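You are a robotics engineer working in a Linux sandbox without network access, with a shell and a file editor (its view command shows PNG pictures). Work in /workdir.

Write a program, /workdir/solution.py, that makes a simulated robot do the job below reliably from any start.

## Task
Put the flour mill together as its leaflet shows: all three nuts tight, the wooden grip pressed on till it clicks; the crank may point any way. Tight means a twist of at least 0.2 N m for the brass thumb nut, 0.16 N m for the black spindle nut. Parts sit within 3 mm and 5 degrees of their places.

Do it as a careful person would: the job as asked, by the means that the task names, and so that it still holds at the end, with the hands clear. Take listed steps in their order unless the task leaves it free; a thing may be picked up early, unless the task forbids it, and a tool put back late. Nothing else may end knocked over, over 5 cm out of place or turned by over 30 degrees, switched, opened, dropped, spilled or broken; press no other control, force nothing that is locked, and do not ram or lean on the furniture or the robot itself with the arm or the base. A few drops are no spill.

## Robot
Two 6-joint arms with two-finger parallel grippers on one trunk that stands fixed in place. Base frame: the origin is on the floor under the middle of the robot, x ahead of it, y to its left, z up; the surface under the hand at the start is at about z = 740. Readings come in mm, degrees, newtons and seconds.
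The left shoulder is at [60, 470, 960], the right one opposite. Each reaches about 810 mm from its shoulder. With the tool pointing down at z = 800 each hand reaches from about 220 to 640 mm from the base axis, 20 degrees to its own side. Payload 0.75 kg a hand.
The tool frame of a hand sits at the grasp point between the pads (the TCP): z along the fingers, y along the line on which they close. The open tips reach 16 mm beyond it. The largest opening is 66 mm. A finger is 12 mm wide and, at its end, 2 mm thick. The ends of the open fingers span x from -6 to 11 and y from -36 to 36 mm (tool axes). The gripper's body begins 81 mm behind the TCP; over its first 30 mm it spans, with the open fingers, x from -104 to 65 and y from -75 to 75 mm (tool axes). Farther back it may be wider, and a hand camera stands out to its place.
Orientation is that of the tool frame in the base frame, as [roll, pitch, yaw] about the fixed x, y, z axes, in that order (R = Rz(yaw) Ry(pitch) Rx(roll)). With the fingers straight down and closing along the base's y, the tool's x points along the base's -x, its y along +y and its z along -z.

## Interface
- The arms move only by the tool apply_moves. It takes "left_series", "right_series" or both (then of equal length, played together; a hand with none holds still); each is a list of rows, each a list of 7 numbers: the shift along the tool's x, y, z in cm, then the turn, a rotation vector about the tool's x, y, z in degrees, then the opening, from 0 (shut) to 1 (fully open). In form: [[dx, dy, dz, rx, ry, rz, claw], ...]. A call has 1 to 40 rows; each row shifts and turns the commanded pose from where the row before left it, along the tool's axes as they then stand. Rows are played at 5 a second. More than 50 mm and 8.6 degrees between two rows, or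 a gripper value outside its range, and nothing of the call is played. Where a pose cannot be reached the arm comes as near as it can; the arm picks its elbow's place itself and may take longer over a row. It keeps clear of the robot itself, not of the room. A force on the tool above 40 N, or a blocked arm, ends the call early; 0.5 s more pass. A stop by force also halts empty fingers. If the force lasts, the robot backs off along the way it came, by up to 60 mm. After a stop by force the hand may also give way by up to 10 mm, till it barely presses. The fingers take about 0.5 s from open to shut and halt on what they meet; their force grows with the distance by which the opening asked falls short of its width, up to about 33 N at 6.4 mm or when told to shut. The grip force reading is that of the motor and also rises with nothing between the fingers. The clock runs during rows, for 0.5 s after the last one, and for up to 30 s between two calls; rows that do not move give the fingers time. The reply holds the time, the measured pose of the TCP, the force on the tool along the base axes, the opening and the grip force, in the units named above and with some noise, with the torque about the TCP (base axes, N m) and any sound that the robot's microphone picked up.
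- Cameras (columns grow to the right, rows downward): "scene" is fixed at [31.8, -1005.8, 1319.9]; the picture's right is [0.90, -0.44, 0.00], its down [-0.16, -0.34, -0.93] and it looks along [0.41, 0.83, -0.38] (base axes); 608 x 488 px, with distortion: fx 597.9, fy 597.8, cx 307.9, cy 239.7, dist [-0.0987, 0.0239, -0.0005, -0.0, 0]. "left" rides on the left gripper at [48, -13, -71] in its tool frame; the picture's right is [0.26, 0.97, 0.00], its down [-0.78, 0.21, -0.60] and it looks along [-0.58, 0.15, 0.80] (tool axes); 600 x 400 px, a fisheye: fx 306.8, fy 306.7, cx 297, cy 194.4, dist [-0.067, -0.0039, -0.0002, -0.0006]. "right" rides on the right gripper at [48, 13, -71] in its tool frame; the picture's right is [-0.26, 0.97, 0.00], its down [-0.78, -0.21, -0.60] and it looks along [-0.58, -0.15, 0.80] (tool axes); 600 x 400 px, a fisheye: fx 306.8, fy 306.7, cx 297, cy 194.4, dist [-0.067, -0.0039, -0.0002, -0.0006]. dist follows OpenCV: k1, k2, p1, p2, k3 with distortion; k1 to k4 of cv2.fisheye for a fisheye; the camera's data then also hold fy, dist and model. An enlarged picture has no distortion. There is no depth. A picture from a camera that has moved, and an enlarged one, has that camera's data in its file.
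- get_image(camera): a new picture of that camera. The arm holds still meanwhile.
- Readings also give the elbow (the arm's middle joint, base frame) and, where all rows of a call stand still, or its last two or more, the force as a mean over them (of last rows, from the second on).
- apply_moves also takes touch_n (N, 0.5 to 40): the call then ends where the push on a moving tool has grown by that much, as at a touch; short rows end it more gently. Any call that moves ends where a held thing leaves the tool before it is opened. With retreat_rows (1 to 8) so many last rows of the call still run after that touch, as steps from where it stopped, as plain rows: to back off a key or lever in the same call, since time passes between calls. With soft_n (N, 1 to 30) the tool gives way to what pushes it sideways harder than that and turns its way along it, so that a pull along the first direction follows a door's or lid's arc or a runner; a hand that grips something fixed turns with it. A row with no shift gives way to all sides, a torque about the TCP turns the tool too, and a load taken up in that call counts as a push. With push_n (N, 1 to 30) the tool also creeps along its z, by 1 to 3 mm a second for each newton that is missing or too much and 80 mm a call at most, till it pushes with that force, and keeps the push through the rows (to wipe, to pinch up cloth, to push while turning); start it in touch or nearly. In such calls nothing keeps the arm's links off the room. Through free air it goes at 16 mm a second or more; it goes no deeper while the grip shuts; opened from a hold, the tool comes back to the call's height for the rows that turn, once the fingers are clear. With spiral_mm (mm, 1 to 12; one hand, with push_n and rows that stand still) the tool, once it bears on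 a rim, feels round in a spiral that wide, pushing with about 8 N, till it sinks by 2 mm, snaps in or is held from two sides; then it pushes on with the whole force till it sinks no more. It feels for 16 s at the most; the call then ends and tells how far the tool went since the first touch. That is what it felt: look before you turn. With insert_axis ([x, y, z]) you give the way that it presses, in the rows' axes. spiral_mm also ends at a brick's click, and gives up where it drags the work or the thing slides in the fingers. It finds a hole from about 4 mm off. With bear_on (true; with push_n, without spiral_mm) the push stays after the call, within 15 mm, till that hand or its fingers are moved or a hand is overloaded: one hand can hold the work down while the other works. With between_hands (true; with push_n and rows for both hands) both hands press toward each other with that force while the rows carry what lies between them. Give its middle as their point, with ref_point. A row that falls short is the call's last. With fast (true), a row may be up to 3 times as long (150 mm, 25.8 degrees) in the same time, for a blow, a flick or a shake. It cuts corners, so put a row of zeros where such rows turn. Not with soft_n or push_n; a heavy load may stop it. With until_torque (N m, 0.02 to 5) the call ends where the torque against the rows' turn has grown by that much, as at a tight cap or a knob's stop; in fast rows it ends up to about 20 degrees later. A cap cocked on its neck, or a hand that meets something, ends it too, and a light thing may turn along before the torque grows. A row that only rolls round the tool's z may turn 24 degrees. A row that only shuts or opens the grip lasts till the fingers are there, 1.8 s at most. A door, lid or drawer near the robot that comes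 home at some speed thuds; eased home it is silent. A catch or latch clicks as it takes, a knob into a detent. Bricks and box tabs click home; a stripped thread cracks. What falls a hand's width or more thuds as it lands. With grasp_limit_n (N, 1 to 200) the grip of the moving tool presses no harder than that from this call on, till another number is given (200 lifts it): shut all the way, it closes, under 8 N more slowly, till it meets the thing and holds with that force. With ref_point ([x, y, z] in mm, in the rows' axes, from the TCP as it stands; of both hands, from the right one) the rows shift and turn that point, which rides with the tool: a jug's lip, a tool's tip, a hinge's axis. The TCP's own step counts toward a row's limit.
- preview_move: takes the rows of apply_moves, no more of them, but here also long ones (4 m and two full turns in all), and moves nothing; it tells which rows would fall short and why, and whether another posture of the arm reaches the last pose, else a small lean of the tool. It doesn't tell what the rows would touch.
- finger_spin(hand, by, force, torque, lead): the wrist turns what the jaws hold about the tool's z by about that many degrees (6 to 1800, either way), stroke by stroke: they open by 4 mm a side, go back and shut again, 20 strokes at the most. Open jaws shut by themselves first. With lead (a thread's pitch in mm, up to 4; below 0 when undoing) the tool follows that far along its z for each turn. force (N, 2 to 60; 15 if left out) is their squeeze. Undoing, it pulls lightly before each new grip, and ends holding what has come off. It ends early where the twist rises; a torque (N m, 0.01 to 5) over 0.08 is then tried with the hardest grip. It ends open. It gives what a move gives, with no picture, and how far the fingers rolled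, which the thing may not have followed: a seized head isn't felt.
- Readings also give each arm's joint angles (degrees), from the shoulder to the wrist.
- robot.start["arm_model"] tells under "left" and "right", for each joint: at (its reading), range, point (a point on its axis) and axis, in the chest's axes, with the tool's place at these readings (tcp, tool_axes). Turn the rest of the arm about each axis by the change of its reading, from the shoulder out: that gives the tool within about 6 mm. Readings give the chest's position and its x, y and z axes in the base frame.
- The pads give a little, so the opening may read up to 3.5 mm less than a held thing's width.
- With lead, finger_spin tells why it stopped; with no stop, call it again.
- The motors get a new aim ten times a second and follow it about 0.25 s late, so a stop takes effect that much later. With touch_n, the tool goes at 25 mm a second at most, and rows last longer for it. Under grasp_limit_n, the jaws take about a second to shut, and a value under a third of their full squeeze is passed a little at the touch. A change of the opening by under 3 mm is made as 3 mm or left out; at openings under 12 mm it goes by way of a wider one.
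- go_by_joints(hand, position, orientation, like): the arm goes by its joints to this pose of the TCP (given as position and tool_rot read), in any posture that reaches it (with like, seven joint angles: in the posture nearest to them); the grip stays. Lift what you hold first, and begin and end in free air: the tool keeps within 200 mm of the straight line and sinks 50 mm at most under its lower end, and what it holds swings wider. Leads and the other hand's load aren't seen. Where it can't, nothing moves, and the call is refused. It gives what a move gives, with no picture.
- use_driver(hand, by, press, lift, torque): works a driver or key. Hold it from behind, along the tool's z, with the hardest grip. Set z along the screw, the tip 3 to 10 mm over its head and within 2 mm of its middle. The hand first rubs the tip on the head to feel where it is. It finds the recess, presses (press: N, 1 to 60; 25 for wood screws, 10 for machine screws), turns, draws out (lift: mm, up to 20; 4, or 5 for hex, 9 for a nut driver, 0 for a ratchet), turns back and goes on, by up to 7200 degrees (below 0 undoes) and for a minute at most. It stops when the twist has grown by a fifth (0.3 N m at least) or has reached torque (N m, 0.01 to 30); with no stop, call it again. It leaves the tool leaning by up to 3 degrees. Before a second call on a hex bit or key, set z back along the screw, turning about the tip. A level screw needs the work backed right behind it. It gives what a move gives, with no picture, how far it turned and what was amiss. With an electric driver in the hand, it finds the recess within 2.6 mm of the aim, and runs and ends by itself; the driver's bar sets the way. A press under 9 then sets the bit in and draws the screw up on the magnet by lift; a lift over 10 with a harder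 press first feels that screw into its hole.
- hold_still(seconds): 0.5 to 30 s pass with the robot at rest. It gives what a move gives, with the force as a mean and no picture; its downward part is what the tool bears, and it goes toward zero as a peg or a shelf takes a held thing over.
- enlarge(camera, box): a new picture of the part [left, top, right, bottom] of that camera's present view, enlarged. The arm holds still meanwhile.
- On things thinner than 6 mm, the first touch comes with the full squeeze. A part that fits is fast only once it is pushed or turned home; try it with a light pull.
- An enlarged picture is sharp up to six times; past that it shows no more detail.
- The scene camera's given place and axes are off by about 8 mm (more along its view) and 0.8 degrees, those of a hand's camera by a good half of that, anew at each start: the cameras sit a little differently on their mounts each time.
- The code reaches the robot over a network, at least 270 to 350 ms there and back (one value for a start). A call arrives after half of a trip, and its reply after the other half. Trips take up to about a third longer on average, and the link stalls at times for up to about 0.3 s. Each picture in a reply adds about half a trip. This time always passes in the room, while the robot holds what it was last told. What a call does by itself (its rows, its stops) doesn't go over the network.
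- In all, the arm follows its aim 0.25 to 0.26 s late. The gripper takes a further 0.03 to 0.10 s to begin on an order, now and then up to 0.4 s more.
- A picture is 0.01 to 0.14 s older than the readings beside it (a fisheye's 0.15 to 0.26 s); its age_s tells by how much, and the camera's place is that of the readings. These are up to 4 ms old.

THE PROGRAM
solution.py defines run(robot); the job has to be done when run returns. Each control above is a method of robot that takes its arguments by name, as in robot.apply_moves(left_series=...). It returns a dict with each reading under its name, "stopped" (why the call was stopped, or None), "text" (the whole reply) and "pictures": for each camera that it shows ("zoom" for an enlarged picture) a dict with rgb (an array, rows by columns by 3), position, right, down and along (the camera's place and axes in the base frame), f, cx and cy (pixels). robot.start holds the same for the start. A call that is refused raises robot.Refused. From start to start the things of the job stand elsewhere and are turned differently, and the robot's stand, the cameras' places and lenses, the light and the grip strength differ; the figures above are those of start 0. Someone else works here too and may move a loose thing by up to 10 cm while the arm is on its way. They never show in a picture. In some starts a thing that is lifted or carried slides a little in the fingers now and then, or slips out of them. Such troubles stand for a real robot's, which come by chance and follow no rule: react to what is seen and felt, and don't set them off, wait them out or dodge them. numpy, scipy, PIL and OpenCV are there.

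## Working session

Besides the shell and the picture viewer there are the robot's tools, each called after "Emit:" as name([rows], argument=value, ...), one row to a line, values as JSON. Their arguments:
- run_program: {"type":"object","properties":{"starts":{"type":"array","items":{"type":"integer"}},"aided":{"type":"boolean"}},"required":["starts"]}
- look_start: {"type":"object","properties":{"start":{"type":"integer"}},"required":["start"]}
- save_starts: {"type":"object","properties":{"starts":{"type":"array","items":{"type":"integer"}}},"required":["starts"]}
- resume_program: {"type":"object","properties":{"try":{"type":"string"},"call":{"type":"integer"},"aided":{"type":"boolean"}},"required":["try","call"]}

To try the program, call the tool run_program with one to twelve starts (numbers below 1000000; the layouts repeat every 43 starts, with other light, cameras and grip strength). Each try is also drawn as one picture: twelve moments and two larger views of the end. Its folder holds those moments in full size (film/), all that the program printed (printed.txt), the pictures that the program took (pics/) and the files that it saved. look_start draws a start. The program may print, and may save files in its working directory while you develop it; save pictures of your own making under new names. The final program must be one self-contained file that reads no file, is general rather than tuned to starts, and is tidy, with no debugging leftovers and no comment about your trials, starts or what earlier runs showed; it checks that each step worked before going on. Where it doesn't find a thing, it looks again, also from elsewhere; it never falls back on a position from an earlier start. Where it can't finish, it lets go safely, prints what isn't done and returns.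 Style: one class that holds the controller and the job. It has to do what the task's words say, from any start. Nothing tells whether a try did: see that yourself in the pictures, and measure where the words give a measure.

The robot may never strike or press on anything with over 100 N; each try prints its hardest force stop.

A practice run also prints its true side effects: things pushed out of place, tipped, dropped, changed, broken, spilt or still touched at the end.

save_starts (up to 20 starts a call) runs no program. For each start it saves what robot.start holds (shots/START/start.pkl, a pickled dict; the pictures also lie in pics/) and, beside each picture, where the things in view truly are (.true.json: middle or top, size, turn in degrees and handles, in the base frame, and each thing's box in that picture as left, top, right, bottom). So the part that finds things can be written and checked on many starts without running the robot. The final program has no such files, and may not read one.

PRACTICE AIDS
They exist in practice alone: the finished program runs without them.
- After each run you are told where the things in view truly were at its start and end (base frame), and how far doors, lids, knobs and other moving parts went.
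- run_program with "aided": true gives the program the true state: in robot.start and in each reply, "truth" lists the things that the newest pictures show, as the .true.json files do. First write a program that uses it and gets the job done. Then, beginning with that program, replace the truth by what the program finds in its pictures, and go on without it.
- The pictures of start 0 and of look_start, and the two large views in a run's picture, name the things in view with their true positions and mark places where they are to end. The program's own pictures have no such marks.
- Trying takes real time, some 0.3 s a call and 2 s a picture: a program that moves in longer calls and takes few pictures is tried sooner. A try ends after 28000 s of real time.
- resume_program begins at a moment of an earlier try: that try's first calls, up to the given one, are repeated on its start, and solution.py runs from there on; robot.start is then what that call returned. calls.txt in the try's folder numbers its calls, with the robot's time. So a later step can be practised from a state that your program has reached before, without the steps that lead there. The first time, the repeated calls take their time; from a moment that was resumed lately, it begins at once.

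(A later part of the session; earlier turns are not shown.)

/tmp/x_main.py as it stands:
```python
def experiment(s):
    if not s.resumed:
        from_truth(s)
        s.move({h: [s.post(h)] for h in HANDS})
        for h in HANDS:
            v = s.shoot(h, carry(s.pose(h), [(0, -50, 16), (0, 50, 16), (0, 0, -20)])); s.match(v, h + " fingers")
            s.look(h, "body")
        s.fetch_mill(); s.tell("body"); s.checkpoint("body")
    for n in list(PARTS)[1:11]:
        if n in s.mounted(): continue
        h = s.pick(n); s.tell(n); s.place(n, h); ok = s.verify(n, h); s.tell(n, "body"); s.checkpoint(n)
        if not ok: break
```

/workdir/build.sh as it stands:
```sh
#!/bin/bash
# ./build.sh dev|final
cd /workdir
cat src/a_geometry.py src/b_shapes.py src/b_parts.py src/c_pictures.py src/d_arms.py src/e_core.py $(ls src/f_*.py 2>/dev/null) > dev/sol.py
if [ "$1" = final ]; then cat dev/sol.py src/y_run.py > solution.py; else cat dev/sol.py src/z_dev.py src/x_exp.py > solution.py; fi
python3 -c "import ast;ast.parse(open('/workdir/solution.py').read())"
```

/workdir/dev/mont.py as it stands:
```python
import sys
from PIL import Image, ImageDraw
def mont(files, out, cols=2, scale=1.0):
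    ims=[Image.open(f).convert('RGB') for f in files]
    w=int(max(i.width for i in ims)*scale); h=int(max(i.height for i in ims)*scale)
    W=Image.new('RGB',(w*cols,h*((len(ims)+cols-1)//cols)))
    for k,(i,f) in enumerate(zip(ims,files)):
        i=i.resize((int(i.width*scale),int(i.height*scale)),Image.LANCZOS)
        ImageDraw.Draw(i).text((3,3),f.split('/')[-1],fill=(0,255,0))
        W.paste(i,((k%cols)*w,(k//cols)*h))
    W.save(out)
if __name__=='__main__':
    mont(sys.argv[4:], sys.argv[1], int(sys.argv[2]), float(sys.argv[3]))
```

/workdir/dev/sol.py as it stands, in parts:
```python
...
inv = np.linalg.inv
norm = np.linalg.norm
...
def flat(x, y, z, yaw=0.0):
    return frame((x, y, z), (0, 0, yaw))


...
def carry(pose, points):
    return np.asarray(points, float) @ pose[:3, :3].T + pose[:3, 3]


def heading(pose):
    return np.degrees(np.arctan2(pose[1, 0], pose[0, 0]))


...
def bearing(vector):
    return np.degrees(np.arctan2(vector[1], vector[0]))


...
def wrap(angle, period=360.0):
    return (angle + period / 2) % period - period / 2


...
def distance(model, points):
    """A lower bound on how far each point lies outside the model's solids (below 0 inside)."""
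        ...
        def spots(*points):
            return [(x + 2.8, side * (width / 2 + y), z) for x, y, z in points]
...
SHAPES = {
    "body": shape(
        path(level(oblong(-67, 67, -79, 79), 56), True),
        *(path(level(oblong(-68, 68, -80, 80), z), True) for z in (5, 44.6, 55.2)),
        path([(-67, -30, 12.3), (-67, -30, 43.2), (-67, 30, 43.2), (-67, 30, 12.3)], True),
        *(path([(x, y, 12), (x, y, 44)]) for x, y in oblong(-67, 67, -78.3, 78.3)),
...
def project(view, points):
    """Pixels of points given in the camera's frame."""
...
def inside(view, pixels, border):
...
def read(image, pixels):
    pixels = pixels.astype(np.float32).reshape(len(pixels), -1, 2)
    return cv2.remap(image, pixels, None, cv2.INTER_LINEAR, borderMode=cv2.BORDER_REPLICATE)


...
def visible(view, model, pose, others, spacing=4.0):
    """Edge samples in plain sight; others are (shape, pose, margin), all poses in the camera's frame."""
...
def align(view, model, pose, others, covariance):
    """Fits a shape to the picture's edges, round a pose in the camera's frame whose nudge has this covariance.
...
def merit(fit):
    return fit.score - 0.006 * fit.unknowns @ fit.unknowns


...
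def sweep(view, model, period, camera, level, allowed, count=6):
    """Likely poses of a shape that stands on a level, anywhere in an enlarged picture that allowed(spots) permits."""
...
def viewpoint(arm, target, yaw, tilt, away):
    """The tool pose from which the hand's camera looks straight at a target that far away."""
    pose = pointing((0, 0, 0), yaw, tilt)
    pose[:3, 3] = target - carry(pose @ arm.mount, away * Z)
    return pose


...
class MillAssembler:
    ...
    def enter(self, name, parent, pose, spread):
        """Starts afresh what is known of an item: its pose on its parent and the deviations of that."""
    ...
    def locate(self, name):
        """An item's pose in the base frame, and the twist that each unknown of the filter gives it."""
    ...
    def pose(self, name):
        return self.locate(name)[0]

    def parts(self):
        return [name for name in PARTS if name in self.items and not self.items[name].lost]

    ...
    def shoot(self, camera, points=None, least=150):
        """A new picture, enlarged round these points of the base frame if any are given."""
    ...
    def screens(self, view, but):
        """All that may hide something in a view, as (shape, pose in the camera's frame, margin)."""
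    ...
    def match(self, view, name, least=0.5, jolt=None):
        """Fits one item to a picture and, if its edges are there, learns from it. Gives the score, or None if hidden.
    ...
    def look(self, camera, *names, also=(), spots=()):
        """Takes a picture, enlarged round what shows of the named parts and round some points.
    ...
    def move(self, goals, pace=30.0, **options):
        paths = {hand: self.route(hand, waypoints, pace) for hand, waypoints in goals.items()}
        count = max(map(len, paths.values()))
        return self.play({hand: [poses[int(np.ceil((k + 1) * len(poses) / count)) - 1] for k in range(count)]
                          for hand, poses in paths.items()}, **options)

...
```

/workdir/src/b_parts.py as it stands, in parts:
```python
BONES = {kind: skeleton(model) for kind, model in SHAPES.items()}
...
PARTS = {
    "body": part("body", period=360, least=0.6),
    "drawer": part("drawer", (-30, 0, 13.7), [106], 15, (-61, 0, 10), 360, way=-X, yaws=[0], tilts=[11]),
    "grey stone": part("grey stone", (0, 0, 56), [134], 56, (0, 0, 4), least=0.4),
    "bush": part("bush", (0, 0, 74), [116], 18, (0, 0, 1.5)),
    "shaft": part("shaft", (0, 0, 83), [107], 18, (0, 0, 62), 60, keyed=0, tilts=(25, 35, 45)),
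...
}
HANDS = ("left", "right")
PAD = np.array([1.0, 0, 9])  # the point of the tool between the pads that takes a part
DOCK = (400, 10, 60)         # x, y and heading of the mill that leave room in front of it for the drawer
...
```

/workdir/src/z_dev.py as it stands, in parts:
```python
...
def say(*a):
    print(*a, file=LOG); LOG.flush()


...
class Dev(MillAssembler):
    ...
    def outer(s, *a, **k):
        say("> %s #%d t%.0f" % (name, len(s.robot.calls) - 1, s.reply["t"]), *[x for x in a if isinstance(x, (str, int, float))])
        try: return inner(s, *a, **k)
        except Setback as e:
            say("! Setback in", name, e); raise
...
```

```bash
cd /workdir && grep -v "^   v.* ok \|drawer\|hidden" runs/022_start1/log.txt | cut -c1-170 | sed -n '/checkpoint bush/,$p' | head -90
```

```text
checkpoint bush call 151
> pick #103 t285 shaft
   plan shaft left cost 12.9 tilt 25 swing 27 place 2.4 [230   0] 0.8s
   #104 left  to [655. 201. 921.] err [ 1.6 -1.8  1.6  0.   0.1 -0.2] F [-15.   7.  -1.] w 66.0
   #104 right to [ 178. -165.  979.] err [ 0.2 -1.1 -1.4 -0.4  0.2 -0.1] F [1. 1. 1.] w 65.6
   #106 left  to [655. 201. 871.] err [-0.1 -1.7 -1.5  0.  -0.  -0.2] F [ 5. -3.  1.] w 66.0
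   #108 squeeze {'left': 38} [(38.1, 0.0)]
   #109 left  to [655. 202. 830.] err [-0.2 -0.1 -2.5  0.1  0.3 -0.2] F [-4.  2.  3.] w 38.1
   #110 left  to [655. 202. 830.] err [-2.1  1.  -5.8  0.   0.6  0.4] F [ 2. -0. -3.] w 38.1
   #111 squeeze {'left': 0} [(17.0, 33.3)]
   #112 left  to [654. 202. 850.] err [-1.2  0.7 -3.7  0.3  0.6 -0. ] F [ 3. -1. -6.] w 17.0
   est shaft [656.7 202.5 820. ] z 771.9..868.0 yaw -87.2 lean 0.4 true [([657.0, 202.0, 819.0], [771.0, 867.0], -87.0)]
> place #113 t307 shaft left
   #114 left  to [ 300.    2. 1020.] err [-1.7  1.4  5.3 -0.4 -1.  -0.2] F [ 2. -4.  2.] w 17.0
   #117 left  to [ 300.    3. 1007.] err [ 1.4  1.3  3.4 -0.3 -0.3 -0.2] F [-3.  4. -2.] w 17.0
   #120 left  to [ 300.    3. 1006.] err [ 0.7 -0.8  1.1 -0.1 -0.5  0.2] F [-2.  4.  1.] w 17.0
   #121 left  to [ 300.    3. 1006.] err [-0.4  0.8 -0.8  0.2  0.2  0.3] F [0. 0. 1.] w 17.0
   #122 left  to [ 300.    3. 1006.] err [-0.2  0.2 -0.6  0.1  0.2 -0.3] F [-3.  3.  0.] w 17.0
   miss [-0.56  0.51] [-0.44  0.25 -0.57  0.06  0.19 -0.34]
   #123 left  to [300.   3. 996.] err [ 0.9 -1.   1.1 -0.1 -0.1 -0. ] F [-1. -1.  4.] w 17.0 strain [ 0.  -0.2  0.4 -0.  -0.2  0.1]
   #124 left  to [300.   3. 895.] err [ 0.6 -0.6  2.3 -0.2 -0.3  0.1] F [-2.  3. 10.] w 17.0 strain [ 0.   0.   0.5  0.3 -0.1 -0.2]
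   short 2.2886906096903394
   #125 left  to [300.   2. 897.] err [ 0. -0.  0.  0. -0.  0.] F [-2.  5.  6.] w 17.0
   #126 squeeze {'left': 24.0} [(23.8, 0.1)]
   #127 left  to [301.   3. 954.] err [ 0.4 -1.1 -0.4 -0.2 -0.   0.2] F [ 2. -2. -5.] w 23.8
   #128 squeeze {'left': 66} [(65.6, 0.1)]
> verify #128 t338 shaft left
   v044 left  bush          REJ 0.41 n  23 u0.3 [ 0. -0.  0. -0. -0.  0.] 0.0s
   seat shaft [np.True_, np.True_] [ 0.39 -0.11  0.14] lean 0.1 yaw -130.0
   est shaft [301.9  -1.9 870.8] z 822.8..918.8 yaw -158.4 lean 0.1 true [([303.0, -2.0, 870.0], [822.0, 918.0], -158.0)]
   est body [301.7  -2.3 837.3] z 744.6..930.0 yaw -28.4 lean 0.1 true [([302.0, -2.0, 835.0], [740.0, 930.0], -28.0)]
checkpoint shaft call 178
> pick #130 t338 beige stone
   plan beige stone left cost 12.8 tilt 0 swing -4 place 12.6 [60 28] 1.2s
   #131 left  to [438. 314. 846.] err [ 1.4  2.9  0.1  0.1 -0.3 -0.1] F [-6.  2.  1.] w 65.6
   #131 right to [ 178. -165.  979.] err [-0.1 -1.  -0.8 -0.2  0.3  0.1] F [-2. -4. -2.] w 65.6
   #133 left  to [438. 314. 796.] err [ 1.5 -2.8  0.8 -0.  -0.2  0.1] F [ 1. -0.  3.] w 65.6
   #135 squeeze {'left': 66} [(65.6, 0.1)]
   #136 left  to [438. 314. 772.] err [ 0.4 -0.4  0.9 -0.2 -0.2 -0.2] F [ 2. -1.  2.] w 65.6
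   #137 squeeze {'left': 0} [(55.1, 33.0)]
   #138 left  to [438. 314. 798.] err [-1.4  1.2 -3.6  0.3  0.3  0.4] F [ 1. -0. -7.] w 55.1
   est beige stone [435.3 315.5 782.3] z 772.4..792.1 yaw -86.6 lean 0.3 true [([435.0, 315.0, 782.0], [772.0, 792.0], -87.0)]
> place #139 t357 beige stone left
   #140 left  to [303.  -3. 957.] err [-0.9 -0.8  0.7  0.  -0.3 -0.1] F [ 1. -0.  1.] w 55.1
   v048 left  bush          REJ 0.00 n   0 u1.4 [ 0.1  0.1  0.   0.2 -0.1  0. ] 0.0s
   v048 left  shaft         REJ 0.36 n  62 u1.0 [ 0.   0.1 -0.  -0.   0.   0.1] 0.1s
   #143 left  to [303.  -3. 944.] err [ 0.9  0.4 -0.1  0.1  0.1  0. ] F [ 1. -0.  2.] w 55.1
   v050 left  bush          REJ 0.30 n  12 u0.3 [ 0. -0.  0. -0. -0. -0.] 0.0s
   v050 left  shaft         REJ 0.34 n  70 u1.6 [ 0.   0.1 -0.  -0.  -0.   0.1] 0.1s
   #146 left  to [303.  -3. 943.] err [ 0.7  1.1 -1.6  0.4  0.2 -0. ] F [  6. -11.   0.] w 55.1
   #147 left  to [303.  -3. 943.] err [-0.4 -0.2 -1.9  0.2  0.1 -0.1] F [ 4. -9.  0.] w 55.1
   miss [-1.85  0.45] [-0.44 -0.09 -1.85  0.24  0.13 -0.14]
   #148 left  to [303.  -3. 933.] err [-0.2 -0.8  0.2 -0.3  0.1  0.2] F [  7. -13.   0.] w 55.1 strain [ 0.   0.   0.  -0.1  0.2  0. ]
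   #149 left  to [303.  -3. 864.] err [ 0.3  0.5  0.9 -0.1 -0.  -0.1] F [-0.  1.  2.] w 55.1 strain [ 0.1  0.2 -0.2 -0.1  0.3  0.2]
   short 0.8913912013606071
   #150 left  to [303.  -3. 865.] err [-0.1  0.1 -0.3  0.1  0.   0. ] F [-1.  5. -0.] w 55.1
   #151 squeeze {'left': 62.1} [(62.2, 0.0)]
   #152 left  to [304.  -2. 884.] err [-0.6 -0.2 -2.6 -0.1  0.1  0.1] F [ 1. -1. -4.] w 62.2
   #153 squeeze {'left': 66} [(66.0, 0.1)]
> verify #153 t386 beige stone left
   v052 right bush          REJ -0.01 n  25 u0.5 [-0.  0.  0.  0.  0.  0.] 0.0s
   v052 right shaft         REJ 0.05 n  72 u1.8 [-0.1  0.1  0.2  0.  -0.  -0. ] 0.1s
   v053 left  bush          REJ -0.04 n  14 u0.1 [ 0. -0.  0. -0. -0.  0.] 0.0s
   seat beige stone [np.True_, np.True_] [  0.13  -0.31 -17.61] lean 0.5 yaw 61.0
   est beige stone [301.9  -2.3 806. ] z 796.0..816.1 yaw -97.6 lean 0.6 true [([302.0, -2.0, 823.0], [813.0, 833.0], -99.0)]
   est body [301.9  -2.3 837.4] z 744.7..930.0 yaw -28.5 lean 0.0 true [([302.0, -2.0, 835.0], [740.0, 930.0], -28.0)]
checkpoint beige stone call 203
left flaws [ 1.    0.13 -0.07 -3.11  0.35 -1.6   1.38 -1.07  0.57  0.04 -0.22 -0.77 -0.04 -0.03 -0.32  0.07 -0.02 -0.02  0.07] mount [ 3.31 -2.27 -0.72 -0.81 -0.22 -0.51]
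right flaws [ 0.43  0.07  0.22 -1.91  1.31 -1.52  4.18  1.72  1.28  0.17 -0.27 -3.56 -2.36  0.07  0.24 -0.14  0.04 -0.02  0.01] mount [-4.51  0.91 -4.81 -0.19  0.24 -0.13
cpu 45.216746571
```

View /workdir/runs/022_start1/film.png

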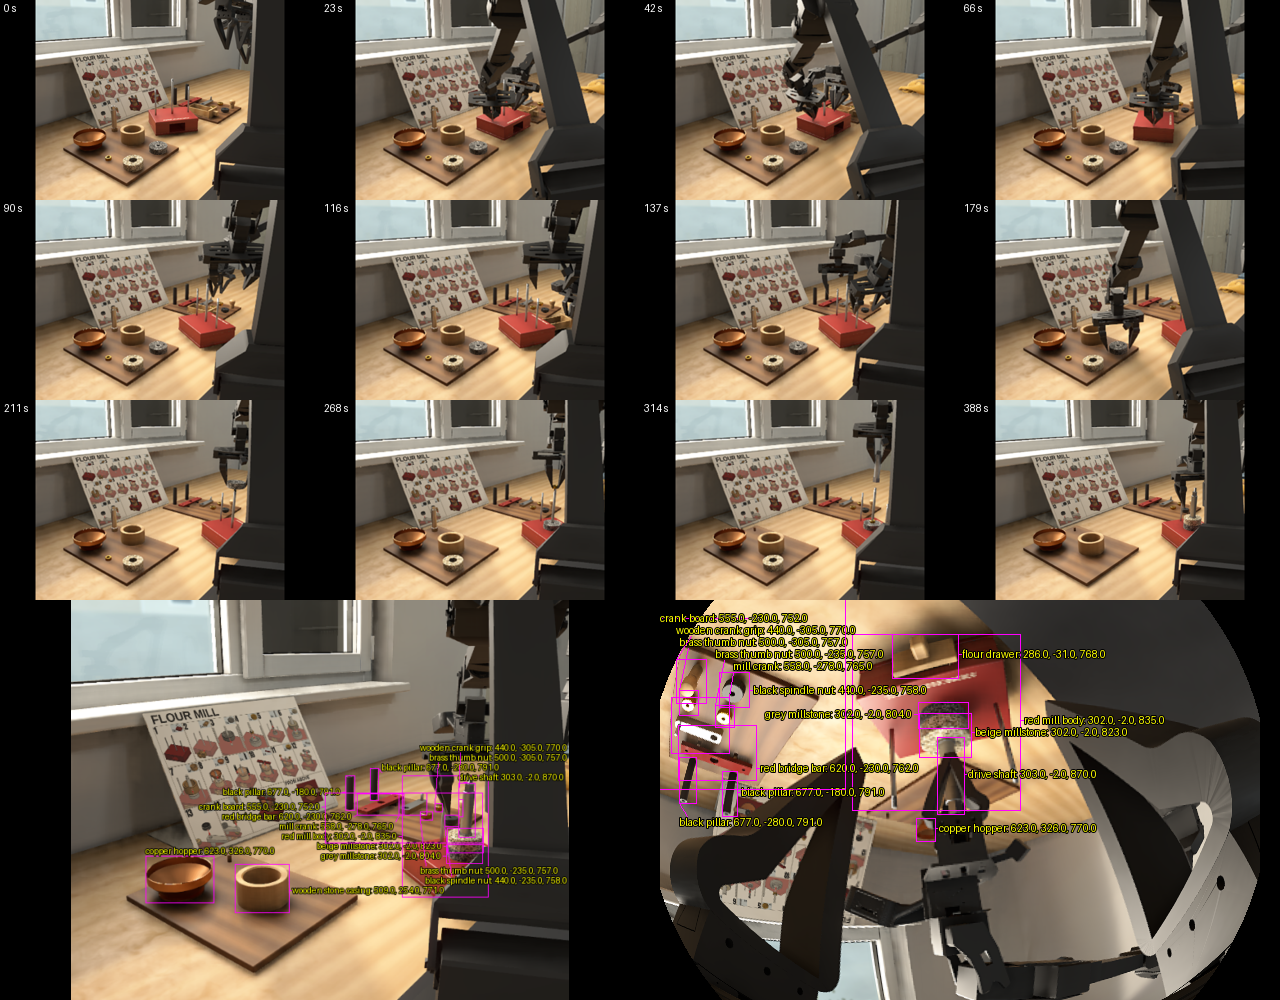

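```bash
cd /workdir
cat /tmp/t1.py; ls runs/013_start0; grep -n "def experiment" -A30 runs/013_start0/solution.py | head -50
```

```text
import sys; sys.path.insert(0,'/workdir/dev')
from replay import *; from sol import *; import time
PER={'body':360,'drawer':360,'crank':360,'bridge':180,'shaft':60,'beige stone':60}
for st in map(int,sys.argv[1:]):
    R=Run(f'013_start{st}'); s=MillAssembler(R); Tr=truth(st); t0=time.time()
    def V(n):
        p=R.picture(n); h=p['camera']; s.track(h,camera_pose(p)@inv(s.arms[h].mount)); return make_view(p,h+' camera')
    for n,h in((1,'left'),(2,'left'),(4,'right'),(5,'right')): s.match(V(n),h+' fingers')
    out=[]
    for n,kinds in((8,['body']),(10,['body']),(3,['grey stone','bush','shaft','beige stone','casing','hopper']),(6,['drawer','pillar','bridge','crank','thumb nut','spindle nut','grip'])):
        v=V(n); cam=s.pose(v.camera)
        for k in kinds:
            C=sweep(v,SHAPES[k],PER.get(k,0),cam,740 if k=='body' else 751,lambda p:p[:,0]<780); res=[]
            for P in C:
                A=inv(lever(cam[:3,:3],P[:3,3]))@lever(np.eye(3),P[:3,3]); ray=(inv(cam)@P)[:3,3]; ray=np.r_[ray/norm(ray),0,0,0]
                big=k=='body'
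                cov=A@np.diag(np.array([4 if big else 1.5]*3+[2.5 if big else 1,2.5 if big else 1,3 if PER.get(k) else 0])**2)@A.T+np.outer(ray,ray)*100
                f=align(v,SHAPES[k],inv(cam)@P,s.screens(v,k),cov)
                if f:
                    W=cam@f.pose; near=min(Tr,key=lambda t:norm(t[1][:2,3]-W[:2,3])); d=norm(near[1][:2,3]-W[:2,3])
                    good=near[0]==k and d<30 and abs(wrap(heading(W)-heading(near[1]),PER.get(k) or 1))<12
                    res.append((f.score,good,near[0] if d<30 else '-',W,f.count))
            res.sort(key=lambda r:-r[0]); g=[r for r in res if r[1]]; b=[r for r in res if not r[1]]
            out.append(f"{k[:6]} {g[0][0] if g else 0:.2f}/{b[0][0] if b else 0:.2f}{b[0][2][:4] if b else ''}")
            if k=='body' and g:
                W=g[0][3]; s.enter('body',None,flat(*W[:2,3],740,heading(W)),[15,15,.3,.05,.05,4]) if n==8 else 0
                out.append('m%.2f'%s.match(v,'body'))
    print(st,' '.join(out),'%.0fs'%(time.time()-t0))
calls.txt
film
film.png
log.txt
pics
printed.txt
solution.py
tap.pkl
v001.jpg
v002.jpg
v003.jpg
v004.jpg
v005.jpg
v006.jpg
v007.jpg
v008.jpg
v009.jpg
v010.jpg
v011.jpg
777:def experiment(s):
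778-    s.move({h: [pointing((330, g * 300, 1010), -g * 10, -12)] for h, g in zip(HANDS, (1, -1))})
779-    for h, g in zip(HANDS, (1, -1)):
780-        v = s.shoot(h); s.match(v, h + " fingers")
781-        v = s.shoot(h, carry(s.pose(h), [(0, -50, 16), (0, 50, 16), (0, 0, -20)])); s.match(v, h + " fingers")
782-        s.shoot(h, [(x, g * y, 750) for x in (400, 720) for y in (110, 420)])
783-    s.move({h: [pointing((320, g * 170, 1010), -g * 35, -5)] for h, g in zip(HANDS, (1, -1))})
784-    for h, g in zip(HANDS, (1, -1)):
785-        v = s.shoot(h); s.match(v, h + " fingers")
786-        s.shoot(h, [(x, y, z) for x in (450, 650) for y in (-100, 120) for z in (740, 900)])
787-    s.shoot("scene", [(x, y, 760) for x in (400, 700) for y in (-350, 400)])
```

```bash
cd /workdir && python3 /tmp/t1.py 0 3 6 9 13 16 18; cd runs/013_start0 && python3 ../../dev/mont.py /tmp/m.png 3 0.7 v003.jpg v006.jpg v008.jpg v010.jpg v011.jpg v001.jpg
```

```text
Traceback (most recent call last):
  File "/tmp/t1.py", line 27, in <module>
    out.append('m%.2f'%s.match(v,'body'))
                       ~~~~~~~^^^^^^^^^^
  File "/workdir/dev/sol.py", line 738, in match
    (camera, camera_twist), (pose, twist) = self.locate(view.camera), self.locate(name)
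                                                                      ~~~~~~~~~~~^^^^^^
  File "/workdir/dev/sol.py", line 682, in locate
    item, twist = self.items[name], np.zeros((6, len(self.covariance)))
                  ~~~~~~~~~~^^^^^^
KeyError: 'body'
```

View /tmp/m.png

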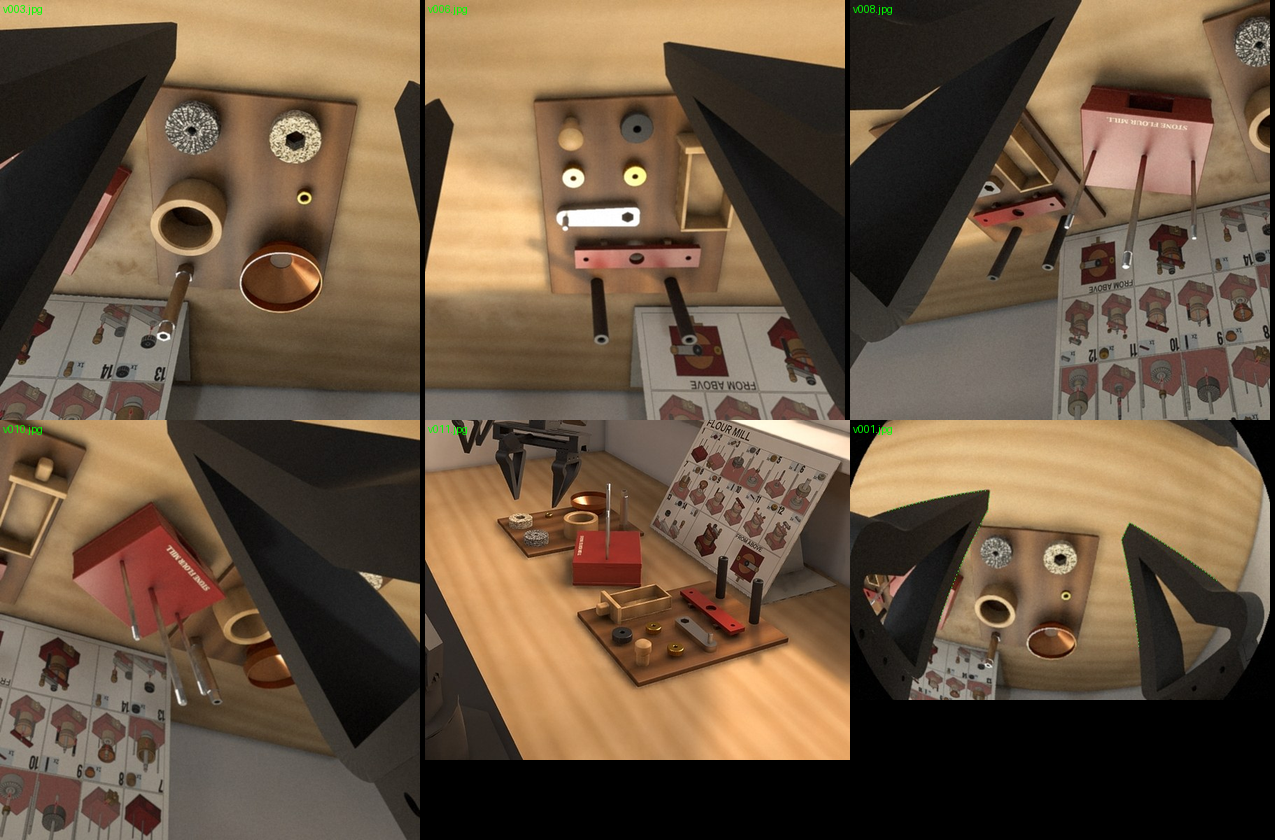

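```bash
cd /workdir && sed -i "s/            if k=='body' and g:/            if 0:/" /tmp/t1.py && python3 /tmp/t1.py 0 3 6 9 13 16 18
```

```text
0 body 0.00/0.78body body 0.70/0.70body grey s 0.60/0.83casi bush 0.87/0.53shaf shaft 0.49/0.43- beige  0.88/0.60casi casing 0.94/0.41beig hopper 0.88/0.35casi drawer 0.00/0.53- pillar 0.92/0.84- bridge 0.84/0.51- crank 0.79/0.63brid thumb  0.85/0.64grip spindl 0.85/0.79- grip 0.67/0.77thum 15s
3 body 0.79/0.78body body 0.76/0.76body grey s 0.61/0.82casi bush 0.87/0.79- shaft 0.00/0.43shaf beige  0.89/0.56casi casing 0.92/0.54hopp hopper 0.88/0.51- drawer 0.00/0.46- pillar 0.90/0.66grip bridge 0.86/0.53- crank 0.79/0.57- thumb  0.86/0.68grip spindl 0.87/0.64thum grip 0.75/0.82thum 15s
6 body 0.75/0.76body body 0.70/0.69body grey s 0.00/0.77casi bush 0.88/0.82- shaft 0.58/0.36shaf beige  0.87/0.54casi casing 0.91/0.48hopp hopper 0.79/0.53- drawer 0.00/0.46- pillar 0.90/0.68- bridge 0.85/0.50cran crank 0.87/0.66- thumb  0.90/0.77grip spindl 0.89/0.71thum grip 0.85/0.81- 14s
9 body 0.78/0.78body body 0.81/0.82body grey s 0.00/0.78beig bush 0.90/0.52shaf shaft 0.53/0.37beig beige  0.86/0.57beig casing 0.94/0.64- hopper 0.86/0.43casi drawer 0.84/0.45- pillar 0.93/0.67grip bridge 0.85/0.55- crank 0.78/0.60- thumb  0.82/0.81- spindl 0.84/0.62thum grip 0.74/0.77- 15s
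13 body 0.81/0.81body body 0.77/0.77body grey s 0.65/0.82casi bush 0.84/0.55shaf shaft 0.00/0.42shaf beige  0.85/0.80beig casing 0.94/0.00 hopper 0.84/0.40casi drawer 0.87/0.64- pillar 0.93/0.57grip bridge 0.62/0.48- crank 0.00/0.63- thumb  0.80/0.64grip spindl 0.80/0.54thum grip 0.72/0.77thum 14s
16 body 0.81/0.81body body 0.77/0.76body grey s 0.00/0.82beig bush 0.88/0.65- shaft 0.47/0.00 beige  0.90/0.60casi casing 0.94/0.54hopp hopper 0.88/0.59- drawer 0.00/0.52- pillar 0.93/0.87- bridge 0.84/0.54- crank 0.81/0.63brid thumb  0.82/0.71grip spindl 0.85/0.57thum grip 0.71/0.80spin 14s
18 body 0.80/0.80body body 0.74/0.73body grey s 0.70/0.82casi bush 0.86/0.79- shaft 0.00/0.44shaf beige  0.82/0.59casi casing 0.94/0.50- hopper 0.87/0.39- drawer 0.00/0.46- pillar 0.91/0.63grip bridge 0.63/0.55- crank 0.81/0.57- thumb  0.86/0.68grip spindl 0.83/0.85cran grip 0.71/0.78thum 14s
```

```bash
cd /workdir && python3 -c "
import scipy; print(scipy.__version__); from scipy.optimize import milp" && grep "shaft  \|grey stone  " runs/022_start1/log.txt | cut -c1-60 | head -50 | paste - - 
```

```text
1.16.1
   v014 left  grey stone    ok  0.71 n 507 u1.0 [-0.2  1.6  	   v015 left  grey stone    ok  0.69 n 515 u0.6 [-0.1 -0.  -
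   v016 left  grey stone    ok  0.73 n 470 u0.5 [-0.2  0.2 -	   v017 left  grey stone    ok  0.69 n 317 u0.5 [-0.  -0.  -
   v018 right grey stone    ok  0.75 n 197 u1.9 [ 0.1 -0.6  	   v019 left  grey stone    ok  0.70 n 317 u0.7 [-0.1  0.   
   v020 right grey stone    ok  0.80 n 194 u2.5 [-0.1 -0.  -	   v021 left  grey stone    JLT 0.67 n 313 u1.2 [-0.9  1.5  
   v022 right grey stone    ok  0.82 n 188 u0.9 [-0.2 -0.2  	   v023 left  grey stone    ok  0.66 n 326 u0.6 [ 0.  -0.   
   v024 right grey stone    ok  0.80 n 192 u2.3 [-0.3 -0.1 -	   v025 right grey stone    ok  0.76 n 116 u1.1 [ -0.1  -0.1
   v026 left  grey stone    ok  0.71 n 200 u0.8 [ 0.   0.1 -	   v030 left  grey stone    ok  0.76 n 188 u1.1 [ 0.   0.1 -
   v031 right grey stone    hidden	   v032 left  grey stone    ok  0.76 n 193 u0.9 [-0.   0.1 -
   v033 right grey stone    hidden	   v034 right grey stone    ok  0.77 n 128 u0.7 [-0.  -0.   
   v035 left  grey stone    ok  0.72 n 172 u0.4 [-0.  0.  0.	   v036 left  shaft         ok  0.85 n 496 u1.3 [ 0.5  1.   
   v037 left  shaft         ok  0.84 n 584 u0.8 [ 0.3  0.  -	   v038 left  shaft         ok  0.77 n 447 u1.3 [ 0.9 -0.6  
   v039 left  shaft         ok  0.74 n 347 u0.5 [ 0.   0.   	   v039 left  grey stone    ok  0.78 n  58 u1.0 [ 0.   0.1 -
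   v040 right shaft         ok  0.81 n 220 u2.4 [-0.1  0.3  	   v040 right grey stone    hidden
   v041 left  shaft         ok  0.72 n 345 u0.8 [ 0.1 -0.   	   v041 left  grey stone    ok  0.78 n  69 u0.8 [ 0.  -0.  -
   v042 right shaft         ok  0.79 n 245 u1.1 [ 0.1  0.1 -	   v042 right grey stone    hidden
   v043 right shaft         ok  0.62 n 193 u0.7 [ 0.1 -0.1 -	   v043 right grey stone    ok  0.78 n 109 u0.7 [ 0.  -0.   
   v044 left  shaft         ok  0.64 n 380 u2.2 [ 0.4  0.4 -	   v044 left  grey stone    ok  0.75 n  96 u2.9 [-0.  -0.2 -
   v048 left  grey stone    ok  0.76 n 137 u1.8 [ 0.1 -0.2 -	   v048 left  shaft         REJ 0.36 n  62 u1.0 [ 0.   0.1 -
   v049 right grey stone    hidden	   v049 right shaft         ok  0.76 n 289 u1.4 [-0.1 -0.2 -
   v050 left  grey stone    ok  0.75 n 141 u1.0 [ 0.  -0.1 -	   v050 left  shaft         REJ 0.34 n  70 u1.6 [ 0.   0.1 -
   v051 right grey stone    hidden	   v051 right shaft         ok  0.73 n 214 u1.3 [-0.1 -0.2 -
   v052 right grey stone    ok  0.62 n  95 u0.9 [-0.   0.  -	   v052 right shaft         REJ 0.05 n  72 u1.8 [-0.1  0.1  
   v053 left  grey stone    ok  0.79 n 113 u0.9 [ 0.1 -0.1 -	   v053 left  shaft         ok  0.68 n 375 u3.0 [ 0.   0.1 -
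```

```bash
cd /workdir && cat > src/f_2_find.py <<'EOF'

    # ------------------------------------------------------------ finding the parts

    def station(self, hand, spot, swing=0):
        """The tool pose from which a hand's camera overlooks a spot on the table."""
        arm = self.arms[hand]
        return viewpoint(arm, np.r_[spot, TABLE], bearing(spot - arm.shoulder[:2]) + swing, 0, 400)

    def trial(self, view, kind, pose):
        """Fits a shape to a picture near a pose in the base frame, without learning from it."""
        (camera, twist), model = self.locate(view.camera), SHAPES[kind]
        into, tilt = inv(camera), 0.5 + np.sqrt(np.diag(twist @ self.covariance @ twist.T)[3:5].max())
        axes, ray = np.kron(np.eye(2), into[:3, :3]), np.r_[carry(into, pose[:3, 3]), 0, 0, 0]
        spread = [1 + 0.03 * norm(BONES[kind][:, :2], axis=1).max()] * 3 + [tilt, tilt, 3]
        fit = align(view, model, into @ pose, self.screens(view, None),
                    axes * np.square(spread) @ axes.T + np.outer(ray, ray) * (9 / norm(ray)) ** 2)
        if not fit:
            return Record(kind=kind, pose=pose, score=0.0)
        showing = min(fit.count / max(len(visible(view, model, fit.pose, [])[0]), 1), 1)
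        return Record(kind=kind, pose=camera @ fit.pose, score=merit(fit) * showing ** 0.3)

    def guesses(self, hand, names, spot):
        """What a hand's camera shows round a spot that may be one of the named parts, each checked close up."""
        wide = self.shoot(hand, np.r_[spot, TABLE] + 200 * np.array([X, Y, -X, -Y]))
        camera, closeups, found = self.pose(wide.camera), [], []
        known = [Record(kind=PARTS[name].kind, pose=self.pose(name)) for name in self.parts()]

        def allowed(spots):
            free = norm(spots[:, :2] - self.arms[hand].shoulder[:2], axis=1) < 730
            for thing in known:
                free[free] = distance(SHAPES[thing.kind], carry(inv(thing.pose), spots[free] + 5 * Z)) > 0
            return free

        for kind, period in {PARTS[name].kind: PARTS[name].period for name in names}.items():
            rough = [self.trial(wide, kind, pose) for pose in sweep(wide, SHAPES[kind], period, camera, TABLE + 10 * (kind != "body"), allowed)]
            for guess in sorted(rough, key=lambda guess: -guess.score)[:4]:
                points = carry(guess.pose, BONES[kind])
                if guess.score > 0.35:
                    views = [view for view in closeups if inside(view, project(view, carry(inv(camera), points)), 10).all()]
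                    if not views or min(view.f[0] for view in views) < 4 * self.lenses[hand].f[0] and len(points) < 150:
                        views = [self.shoot(hand, points, 100)]
                        closeups += views
                    found.append(self.trial(max(views, key=lambda view: view.f[0]), kind, guess.pose))
                    found[-1].rough, found[-1].spot = guess.score, spot
        return found
EOF
python3 - <<'EOF'
p='/workdir/src/b_parts.py'; s=open(p).read()
s=s.replace('HANDS = ("left", "right")','HANDS = ("left", "right")\nTABLE = 740')
open(p,'w').write(s)
EOF
cp src/x_exp.py /tmp/x_main.py
cat > src/x_exp.py <<'EOF'
def experiment(s):
    G = []
    s.move({h: [s.station(h, np.array((550, g * 40)))] for h, g in zip(HANDS, (1, -1))})
    for h, g in zip(HANDS, (1, -1)):
        v = s.shoot(h, carry(s.pose(h), [(0, -50, 16), (0, 50, 16), (0, 0, -20)])); s.match(v, h + " fingers")
        G += s.guesses(h, ["body"], np.array((550, g * 40)))
    b = max(G, key=lambda g: g.score).pose
    s.enter("body", None, flat(*b[:2, 3], TABLE, wrap(heading(b), 180)), [20, 20, 1, .05, .05, 4])
    for h in HANDS: s.look(h, "body")
    for y in (170, 310):
        s.move({h: [s.station(h, np.array((550, g * y)))] for h, g in zip(HANDS, (1, -1))})
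        for h, g in zip(HANDS, (1, -1)):
            s.look(h, "body"); t = time.process_time()
            G += s.guesses(h, list(PARTS)[1:], np.array((550, g * y))); say("guesses", len(G), time.process_time() - t, s.number)
    pickle.dump([vars(g) for g in G], open("guesses.pkl", "wb"))
EOF
./build.sh dev
```

```text
(no output)
```

Emit:
run_program(starts=[0,2,4,6,9,13])

```text
start 0: the program ran to its end; ended at 94 s after 53 calls; force stops 0; side effects: none; picture: runs/023_start0/film.png
truly, at the start (base frame, mm): red mill body middle [543.0, 32.0, 835.0], turned -117.0 degrees; flour drawer middle [500.0, -155.0, 767.0], turned -90.0 degrees; grey millstone middle [450.0, 210.0, 759.0], turned -90.0 degrees; brass bush middle [530.0, 340.0, 754.0], turned -90.0 degrees; drive shaft middle [665.0, 195.0, 798.0], turned -90.0 degrees; beige millstone middle [450.0, 320.0, 760.0], turned -90.0 degrees; wooden stone casing middle [560.0, 208.0, 771.0], turned -90.0 degrees; copper hopper middle [637.0, 322.0, 770.0], turned -90.0 degrees; black pillar middle [677.0, -180.0, 791.0], turned -90.0 degrees; black pillar middle [677.0, -280.0, 791.0], turned -90.0 degrees; red bridge bar middle [620.0, -230.0, 762.0], turned -90.0 degrees; mill crank middle [558.0, -278.0, 765.0], turned -90.0 degrees; brass thumb nut middle [500.0, -235.0, 757.0], turned -90.0 degrees; brass thumb nut middle [500.0, -305.0, 757.0], turned -90.0 degrees; black spindle nut middle [440.0, -235.0, 758.0], turned -90.0 degrees; wooden crank grip middle [440.0, -305.0, 770.0], turned -90.0 degrees
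truly, at the end (base frame, mm): red mill body middle [543.0, 32.0, 835.0], turned -117.0 degrees; flour drawer middle [500.0, -155.0, 767.0], turned -90.0 degrees; grey millstone middle [450.0, 210.0, 759.0], turned -90.0 degrees; brass bush middle [530.0, 340.0, 754.0], turned -90.0 degrees; drive shaft middle [665.0, 195.0, 798.0], turned -90.0 degrees; beige millstone middle [450.0, 320.0, 760.0], turned -90.0 degrees; wooden stone casing middle [560.0, 208.0, 771.0], turned -90.0 degrees; copper hopper middle [637.0, 322.0, 770.0], turned -90.0 degrees; black pillar middle [677.0, -180.0, 791.0], turned -90.0 degrees; black pillar middle [677.0, -280.0, 791.0], turned -90.0 degrees; red bridge bar middle [620.0, -230.0, 762.0], turned -90.0 degrees; mill crank middle [558.0, -278.0, 765.0], turned -90.0 degrees; brass thumb nut middle [500.0, -235.0, 757.0], turned -90.0 degrees; brass thumb nut middle [500.0, -305.0, 757.0], turned -90.0 degrees; black spindle nut middle [440.0, -235.0, 758.0], turned -90.0 degrees; wooden crank grip middle [440.0, -305.0, 770.0], turned -90.0 degrees

start 2: the program ran to its end; ended at 101 s after 63 calls; force stops 0; side effects: none; picture: runs/023_start2/film.png
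truly, at the start (base frame, mm): red mill body middle [536.0, -5.0, 835.0], turned -95.0 degrees; flour drawer middle [500.0, -155.0, 767.0], turned -90.0 degrees; grey millstone middle [431.0, 208.0, 759.0], turned -96.0 degrees; brass bush middle [525.0, 328.0, 754.0], turned -96.0 degrees; drive shaft middle [643.0, 169.0, 798.0], turned -96.0 degrees; beige millstone middle [443.0, 317.0, 760.0], turned -96.0 degrees; wooden stone casing middle [540.0, 193.0, 771.0], turned -96.0 degrees; copper hopper middle [629.0, 298.0, 770.0], turned -96.0 degrees; black pillar middle [677.0, -180.0, 791.0], turned -90.0 degrees; black pillar middle [677.0, -280.0, 791.0], turned -90.0 degrees; red bridge bar middle [620.0, -230.0, 762.0], turned -90.0 degrees; mill crank middle [558.0, -278.0, 765.0], turned -90.0 degrees; brass thumb nut middle [500.0, -235.0, 757.0], turned -90.0 degrees; brass thumb nut middle [500.0, -305.0, 757.0], turned -90.0 degrees; black spindle nut middle [440.0, -235.0, 758.0], turned -90.0 degrees; wooden crank grip middle [440.0, -305.0, 770.0], turned -90.0 degrees
truly, at the end (base frame, mm): red mill body middle [536.0, -5.0, 835.0], turned -95.0 degrees; flour drawer middle [500.0, -155.0, 767.0], turned -90.0 degrees; grey millstone middle [431.0, 208.0, 759.0], turned -96.0 degrees; brass bush middle [525.0, 328.0, 754.0], turned -96.0 degrees; drive shaft middle [643.0, 169.0, 798.0], turned -96.0 degrees; beige millstone middle [443.0, 317.0, 760.0], turned -96.0 degrees; wooden stone casing middle [540.0, 193.0, 771.0], turned -96.0 degrees; copper hopper middle [629.0, 298.0, 770.0], turned -96.0 degrees; black pillar middle [677.0, -180.0, 791.0], turned -90.0 degrees; black pillar middle [677.0, -280.0, 791.0], turned -90.0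 degrees; red bridge bar middle [620.0, -230.0, 762.0], turned -90.0 degrees; mill crank middle [558.0, -278.0, 765.0], turned -90.0 degrees; brass thumb nut middle [500.0, -235.0, 757.0], turned -90.0 degrees; brass thumb nut middle [500.0, -305.0, 757.0], turned -90.0 degrees; black spindle nut middle [440.0, -235.0, 758.0], turned -90.0 degrees; wooden crank grip middle [440.0, -305.0, 770.0], turned -90.0 degrees

start 4: the program ran to its end; ended at 94 s after 50 calls; force stops 0; side effects: none; picture: runs/023_start4/film.png
truly, at the start (base frame, mm): red mill body middle [531.0, 34.0, 835.0], turned -98.0 degrees; flour drawer middle [500.0, -155.0, 767.0], turned -90.0 degrees; grey millstone middle [455.0, 205.0, 759.0], turned -90.0 degrees; brass bush middle [536.0, 335.0, 754.0], turned -90.0 degrees; drive shaft middle [670.0, 189.0, 798.0], turned -90.0 degrees; beige millstone middle [455.0, 315.0, 760.0], turned -90.0 degrees; wooden stone casing middle [565.0, 202.0, 771.0], turned -90.0 degrees; copper hopper middle [642.0, 316.0, 770.0], turned -90.0 degrees; black pillar middle [677.0, -180.0, 791.0], turned -90.0 degrees; black pillar middle [677.0, -280.0, 791.0], turned -90.0 degrees; red bridge bar middle [620.0, -230.0, 762.0], turned -90.0 degrees; mill crank middle [558.0, -278.0, 765.0], turned -90.0 degrees; brass thumb nut middle [500.0, -235.0, 757.0], turned -90.0 degrees; brass thumb nut middle [500.0, -305.0, 757.0], turned -90.0 degrees; black spindle nut middle [440.0, -235.0, 758.0], turned -90.0 degrees; wooden crank grip middle [440.0, -305.0, 770.0], turned -90.0 degrees
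truly, at the end (base frame, mm): red mill body middle [531.0, 34.0, 835.0], turned -98.0 degrees; flour drawer middle [500.0, -155.0, 767.0], turned -90.0 degrees; grey millstone middle [455.0, 205.0, 759.0], turned -90.0 degrees; brass bush middle [536.0, 335.0, 754.0], turned -90.0 degrees; drive shaft middle [670.0, 189.0, 798.0], turned -90.0 degrees; beige millstone middle [455.0, 315.0, 760.0], turned -90.0 degrees; wooden stone casing middle [565.0, 202.0, 771.0], turned -90.0 degrees; copper hopper middle [642.0, 316.0, 770.0], turned -90.0 degrees; black pillar middle [677.0, -180.0, 791.0], turned -90.0 degrees; black pillar middle [677.0, -280.0, 791.0], turned -90.0 degrees; red bridge bar middle [620.0, -230.0, 762.0], turned -90.0 degrees; mill crank middle [558.0, -278.0, 765.0], turned -90.0 degrees; brass thumb nut middle [500.0, -235.0, 757.0], turned -90.0 degrees; brass thumb nut middle [500.0, -305.0, 757.0], turned -90.0 degrees; black spindle nut middle [440.0, -235.0, 758.0], turned -90.0 degrees; wooden crank grip middle [440.0, -305.0, 770.0], turned -90.0 degrees

start 6: the program ran to its end; ended at 98 s after 51 calls; force stops 0; side effects: none; picture: runs/023_start6/film.png
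truly, at the start (base frame, mm): red mill body middle [580.0, 14.0, 835.0], turned -94.0 degrees; flour drawer middle [500.0, -155.0, 767.0], turned -90.0 degrees; grey millstone middle [434.0, 201.0, 759.0], turned -95.0 degrees; brass bush middle [524.0, 324.0, 754.0], turned -95.0 degrees; drive shaft middle [647.0, 168.0, 798.0], turned -95.0 degrees; beige millstone middle [443.0, 310.0, 760.0], turned -95.0 degrees; wooden stone casing middle [543.0, 190.0, 771.0], turned -95.0 degrees; copper hopper middle [629.0, 297.0, 770.0], turned -95.0 degrees; black pillar middle [677.0, -180.0, 791.0], turned -90.0 degrees; black pillar middle [677.0, -280.0, 791.0], turned -90.0 degrees; red bridge bar middle [620.0, -230.0, 762.0], turned -90.0 degrees; mill crank middle [558.0, -278.0, 765.0], turned -90.0 degrees; brass thumb nut middle [500.0, -235.0, 757.0], turned -90.0 degrees; brass thumb nut middle [500.0, -305.0, 757.0], turned -90.0 degrees; black spindle nut middle [440.0, -235.0, 758.0], turned -90.0 degrees; wooden crank grip middle [440.0, -305.0, 770.0], turned -90.0 degrees
truly, at the end (base frame, mm): red mill body middle [580.0, 14.0, 835.0], turned -94.0 degrees; flour drawer middle [500.0, -155.0, 767.0], turned -90.0 degrees; grey millstone middle [434.0, 201.0, 759.0], turned -95.0 degrees; brass bush middle [524.0, 324.0, 754.0], turned -95.0 degrees; drive shaft middle [647.0, 168.0, 798.0], turned -95.0 degrees; beige millstone middle [443.0, 310.0, 760.0], turned -95.0 degrees; wooden stone casing middle [543.0, 190.0, 771.0], turned -95.0 degrees; copper hopper middle [629.0, 297.0, 770.0], turned -95.0 degrees; black pillar middle [677.0, -180.0, 791.0], turned -90.0 degrees; black pillar middle [677.0, -280.0, 791.0], turned -90.0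 degrees; red bridge bar middle [620.0, -230.0, 762.0], turned -90.0 degrees; mill crank middle [558.0, -278.0, 765.0], turned -90.0 degrees; brass thumb nut middle [500.0, -235.0, 757.0], turned -90.0 degrees; brass thumb nut middle [500.0, -305.0, 757.0], turned -90.0 degrees; black spindle nut middle [440.0, -235.0, 758.0], turned -90.0 degrees; wooden crank grip middle [440.0, -305.0, 770.0], turned -90.0 degrees

start 9: the program ran to its end; ended at 95 s after 51 calls; force stops 0; side effects: none; picture: runs/023_start9/film.png
truly, at the start (base frame, mm): red mill body middle [515.0, 0.0, 835.0], turned -79.0 degrees; flour drawer middle [500.0, -155.0, 767.0], turned -90.0 degrees; grey millstone middle [452.0, 197.0, 759.0], turned -92.0 degrees; brass bush middle [536.0, 325.0, 754.0], turned -92.0 degrees; drive shaft middle [666.0, 176.0, 798.0], turned -92.0 degrees; beige millstone middle [455.0, 307.0, 760.0], turned -92.0 degrees; wooden stone casing middle [562.0, 192.0, 771.0], turned -92.0 degrees; copper hopper middle [642.0, 304.0, 770.0], turned -92.0 degrees; black pillar middle [677.0, -180.0, 791.0], turned -90.0 degrees; black pillar middle [677.0, -280.0, 791.0], turned -90.0 degrees; red bridge bar middle [620.0, -230.0, 762.0], turned -90.0 degrees; mill crank middle [558.0, -278.0, 765.0], turned -90.0 degrees; brass thumb nut middle [500.0, -235.0, 757.0], turned -90.0 degrees; brass thumb nut middle [500.0, -305.0, 757.0], turned -90.0 degrees; black spindle nut middle [440.0, -235.0, 758.0], turned -90.0 degrees; wooden crank grip middle [440.0, -305.0, 770.0], turned -90.0 degrees
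truly, at the end (base frame, mm): red mill body middle [515.0, 0.0, 835.0], turned -79.0 degrees; flour drawer middle [500.0, -155.0, 767.0], turned -90.0 degrees; grey millstone middle [452.0, 197.0, 759.0], turned -92.0 degrees; brass bush middle [536.0, 325.0, 754.0], turned -92.0 degrees; drive shaft middle [666.0, 176.0, 798.0], turned -92.0 degrees; beige millstone middle [455.0, 307.0, 760.0], turned -92.0 degrees; wooden stone casing middle [562.0, 192.0, 771.0], turned -92.0 degrees; copper hopper middle [642.0, 304.0, 770.0], turned -92.0 degrees; black pillar middle [677.0, -180.0, 791.0], turned -90.0 degrees; black pillar middle [677.0, -280.0, 791.0], turned -90.0 degrees; red bridge bar middle [620.0, -230.0, 762.0], turned -90.0 degrees; mill crank middle [558.0, -278.0, 765.0], turned -90.0 degrees; brass thumb nut middle [500.0, -235.0, 757.0], turned -90.0 degrees; brass thumb nut middle [500.0, -305.0, 757.0], turned -90.0 degrees; black spindle nut middle [440.0, -235.0, 758.0], turned -90.0 degrees; wooden crank grip middle [440.0, -305.0, 770.0], turned -90.0 degrees

start 13: the program ran to its end; ended at 99 s after 59 calls; force stops 0; side effects: none; picture: runs/023_start13/film.png
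truly, at the start (base frame, mm): red mill body middle [536.0, 39.0, 835.0], turned -90.0 degrees; flour drawer middle [500.0, -155.0, 767.0], turned -90.0 degrees; grey millstone middle [462.0, 191.0, 759.0], turned -88.0 degrees; brass bush middle [538.0, 324.0, 754.0], turned -88.0 degrees; drive shaft middle [678.0, 183.0, 798.0], turned -88.0 degrees; beige millstone middle [459.0, 301.0, 760.0], turned -88.0 degrees; wooden stone casing middle [572.0, 193.0, 771.0], turned -88.0 degrees; copper hopper middle [646.0, 309.0, 770.0], turned -88.0 degrees; black pillar middle [677.0, -180.0, 791.0], turned -90.0 degrees; black pillar middle [677.0, -280.0, 791.0], turned -90.0 degrees; red bridge bar middle [620.0, -230.0, 762.0], turned -90.0 degrees; mill crank middle [558.0, -278.0, 765.0], turned -90.0 degrees; brass thumb nut middle [500.0, -235.0, 757.0], turned -90.0 degrees; brass thumb nut middle [500.0, -305.0, 757.0], turned -90.0 degrees; black spindle nut middle [440.0, -235.0, 758.0], turned -90.0 degrees; wooden crank grip middle [440.0, -305.0, 770.0], turned -90.0 degrees
truly, at the end (base frame, mm): red mill body middle [536.0, 39.0, 835.0], turned -90.0 degrees; flour drawer middle [500.0, -155.0, 767.0], turned -90.0 degrees; grey millstone middle [462.0, 191.0, 759.0], turned -88.0 degrees; brass bush middle [538.0, 324.0, 754.0], turned -88.0 degrees; drive shaft middle [678.0, 183.0, 798.0], turned -88.0 degrees; beige millstone middle [459.0, 301.0, 760.0], turned -88.0 degrees; wooden stone casing middle [572.0, 193.0, 771.0], turned -88.0 degrees; copper hopper middle [646.0, 309.0, 770.0], turned -88.0 degrees; black pillar middle [677.0, -180.0, 791.0], turned -90.0 degrees; black pillar middle [677.0, -280.0, 791.0], turned -90.0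 degrees; red bridge bar middle [620.0, -230.0, 762.0], turned -90.0 degrees; mill crank middle [558.0, -278.0, 765.0], turned -90.0 degrees; brass thumb nut middle [500.0, -235.0, 757.0], turned -90.0 degrees; brass thumb nut middle [500.0, -305.0, 757.0], turned -90.0 degrees; black spindle nut middle [440.0, -235.0, 758.0], turned -90.0 degrees; wooden crank grip middle [440.0, -305.0, 770.0], turned -90.0 degrees
```

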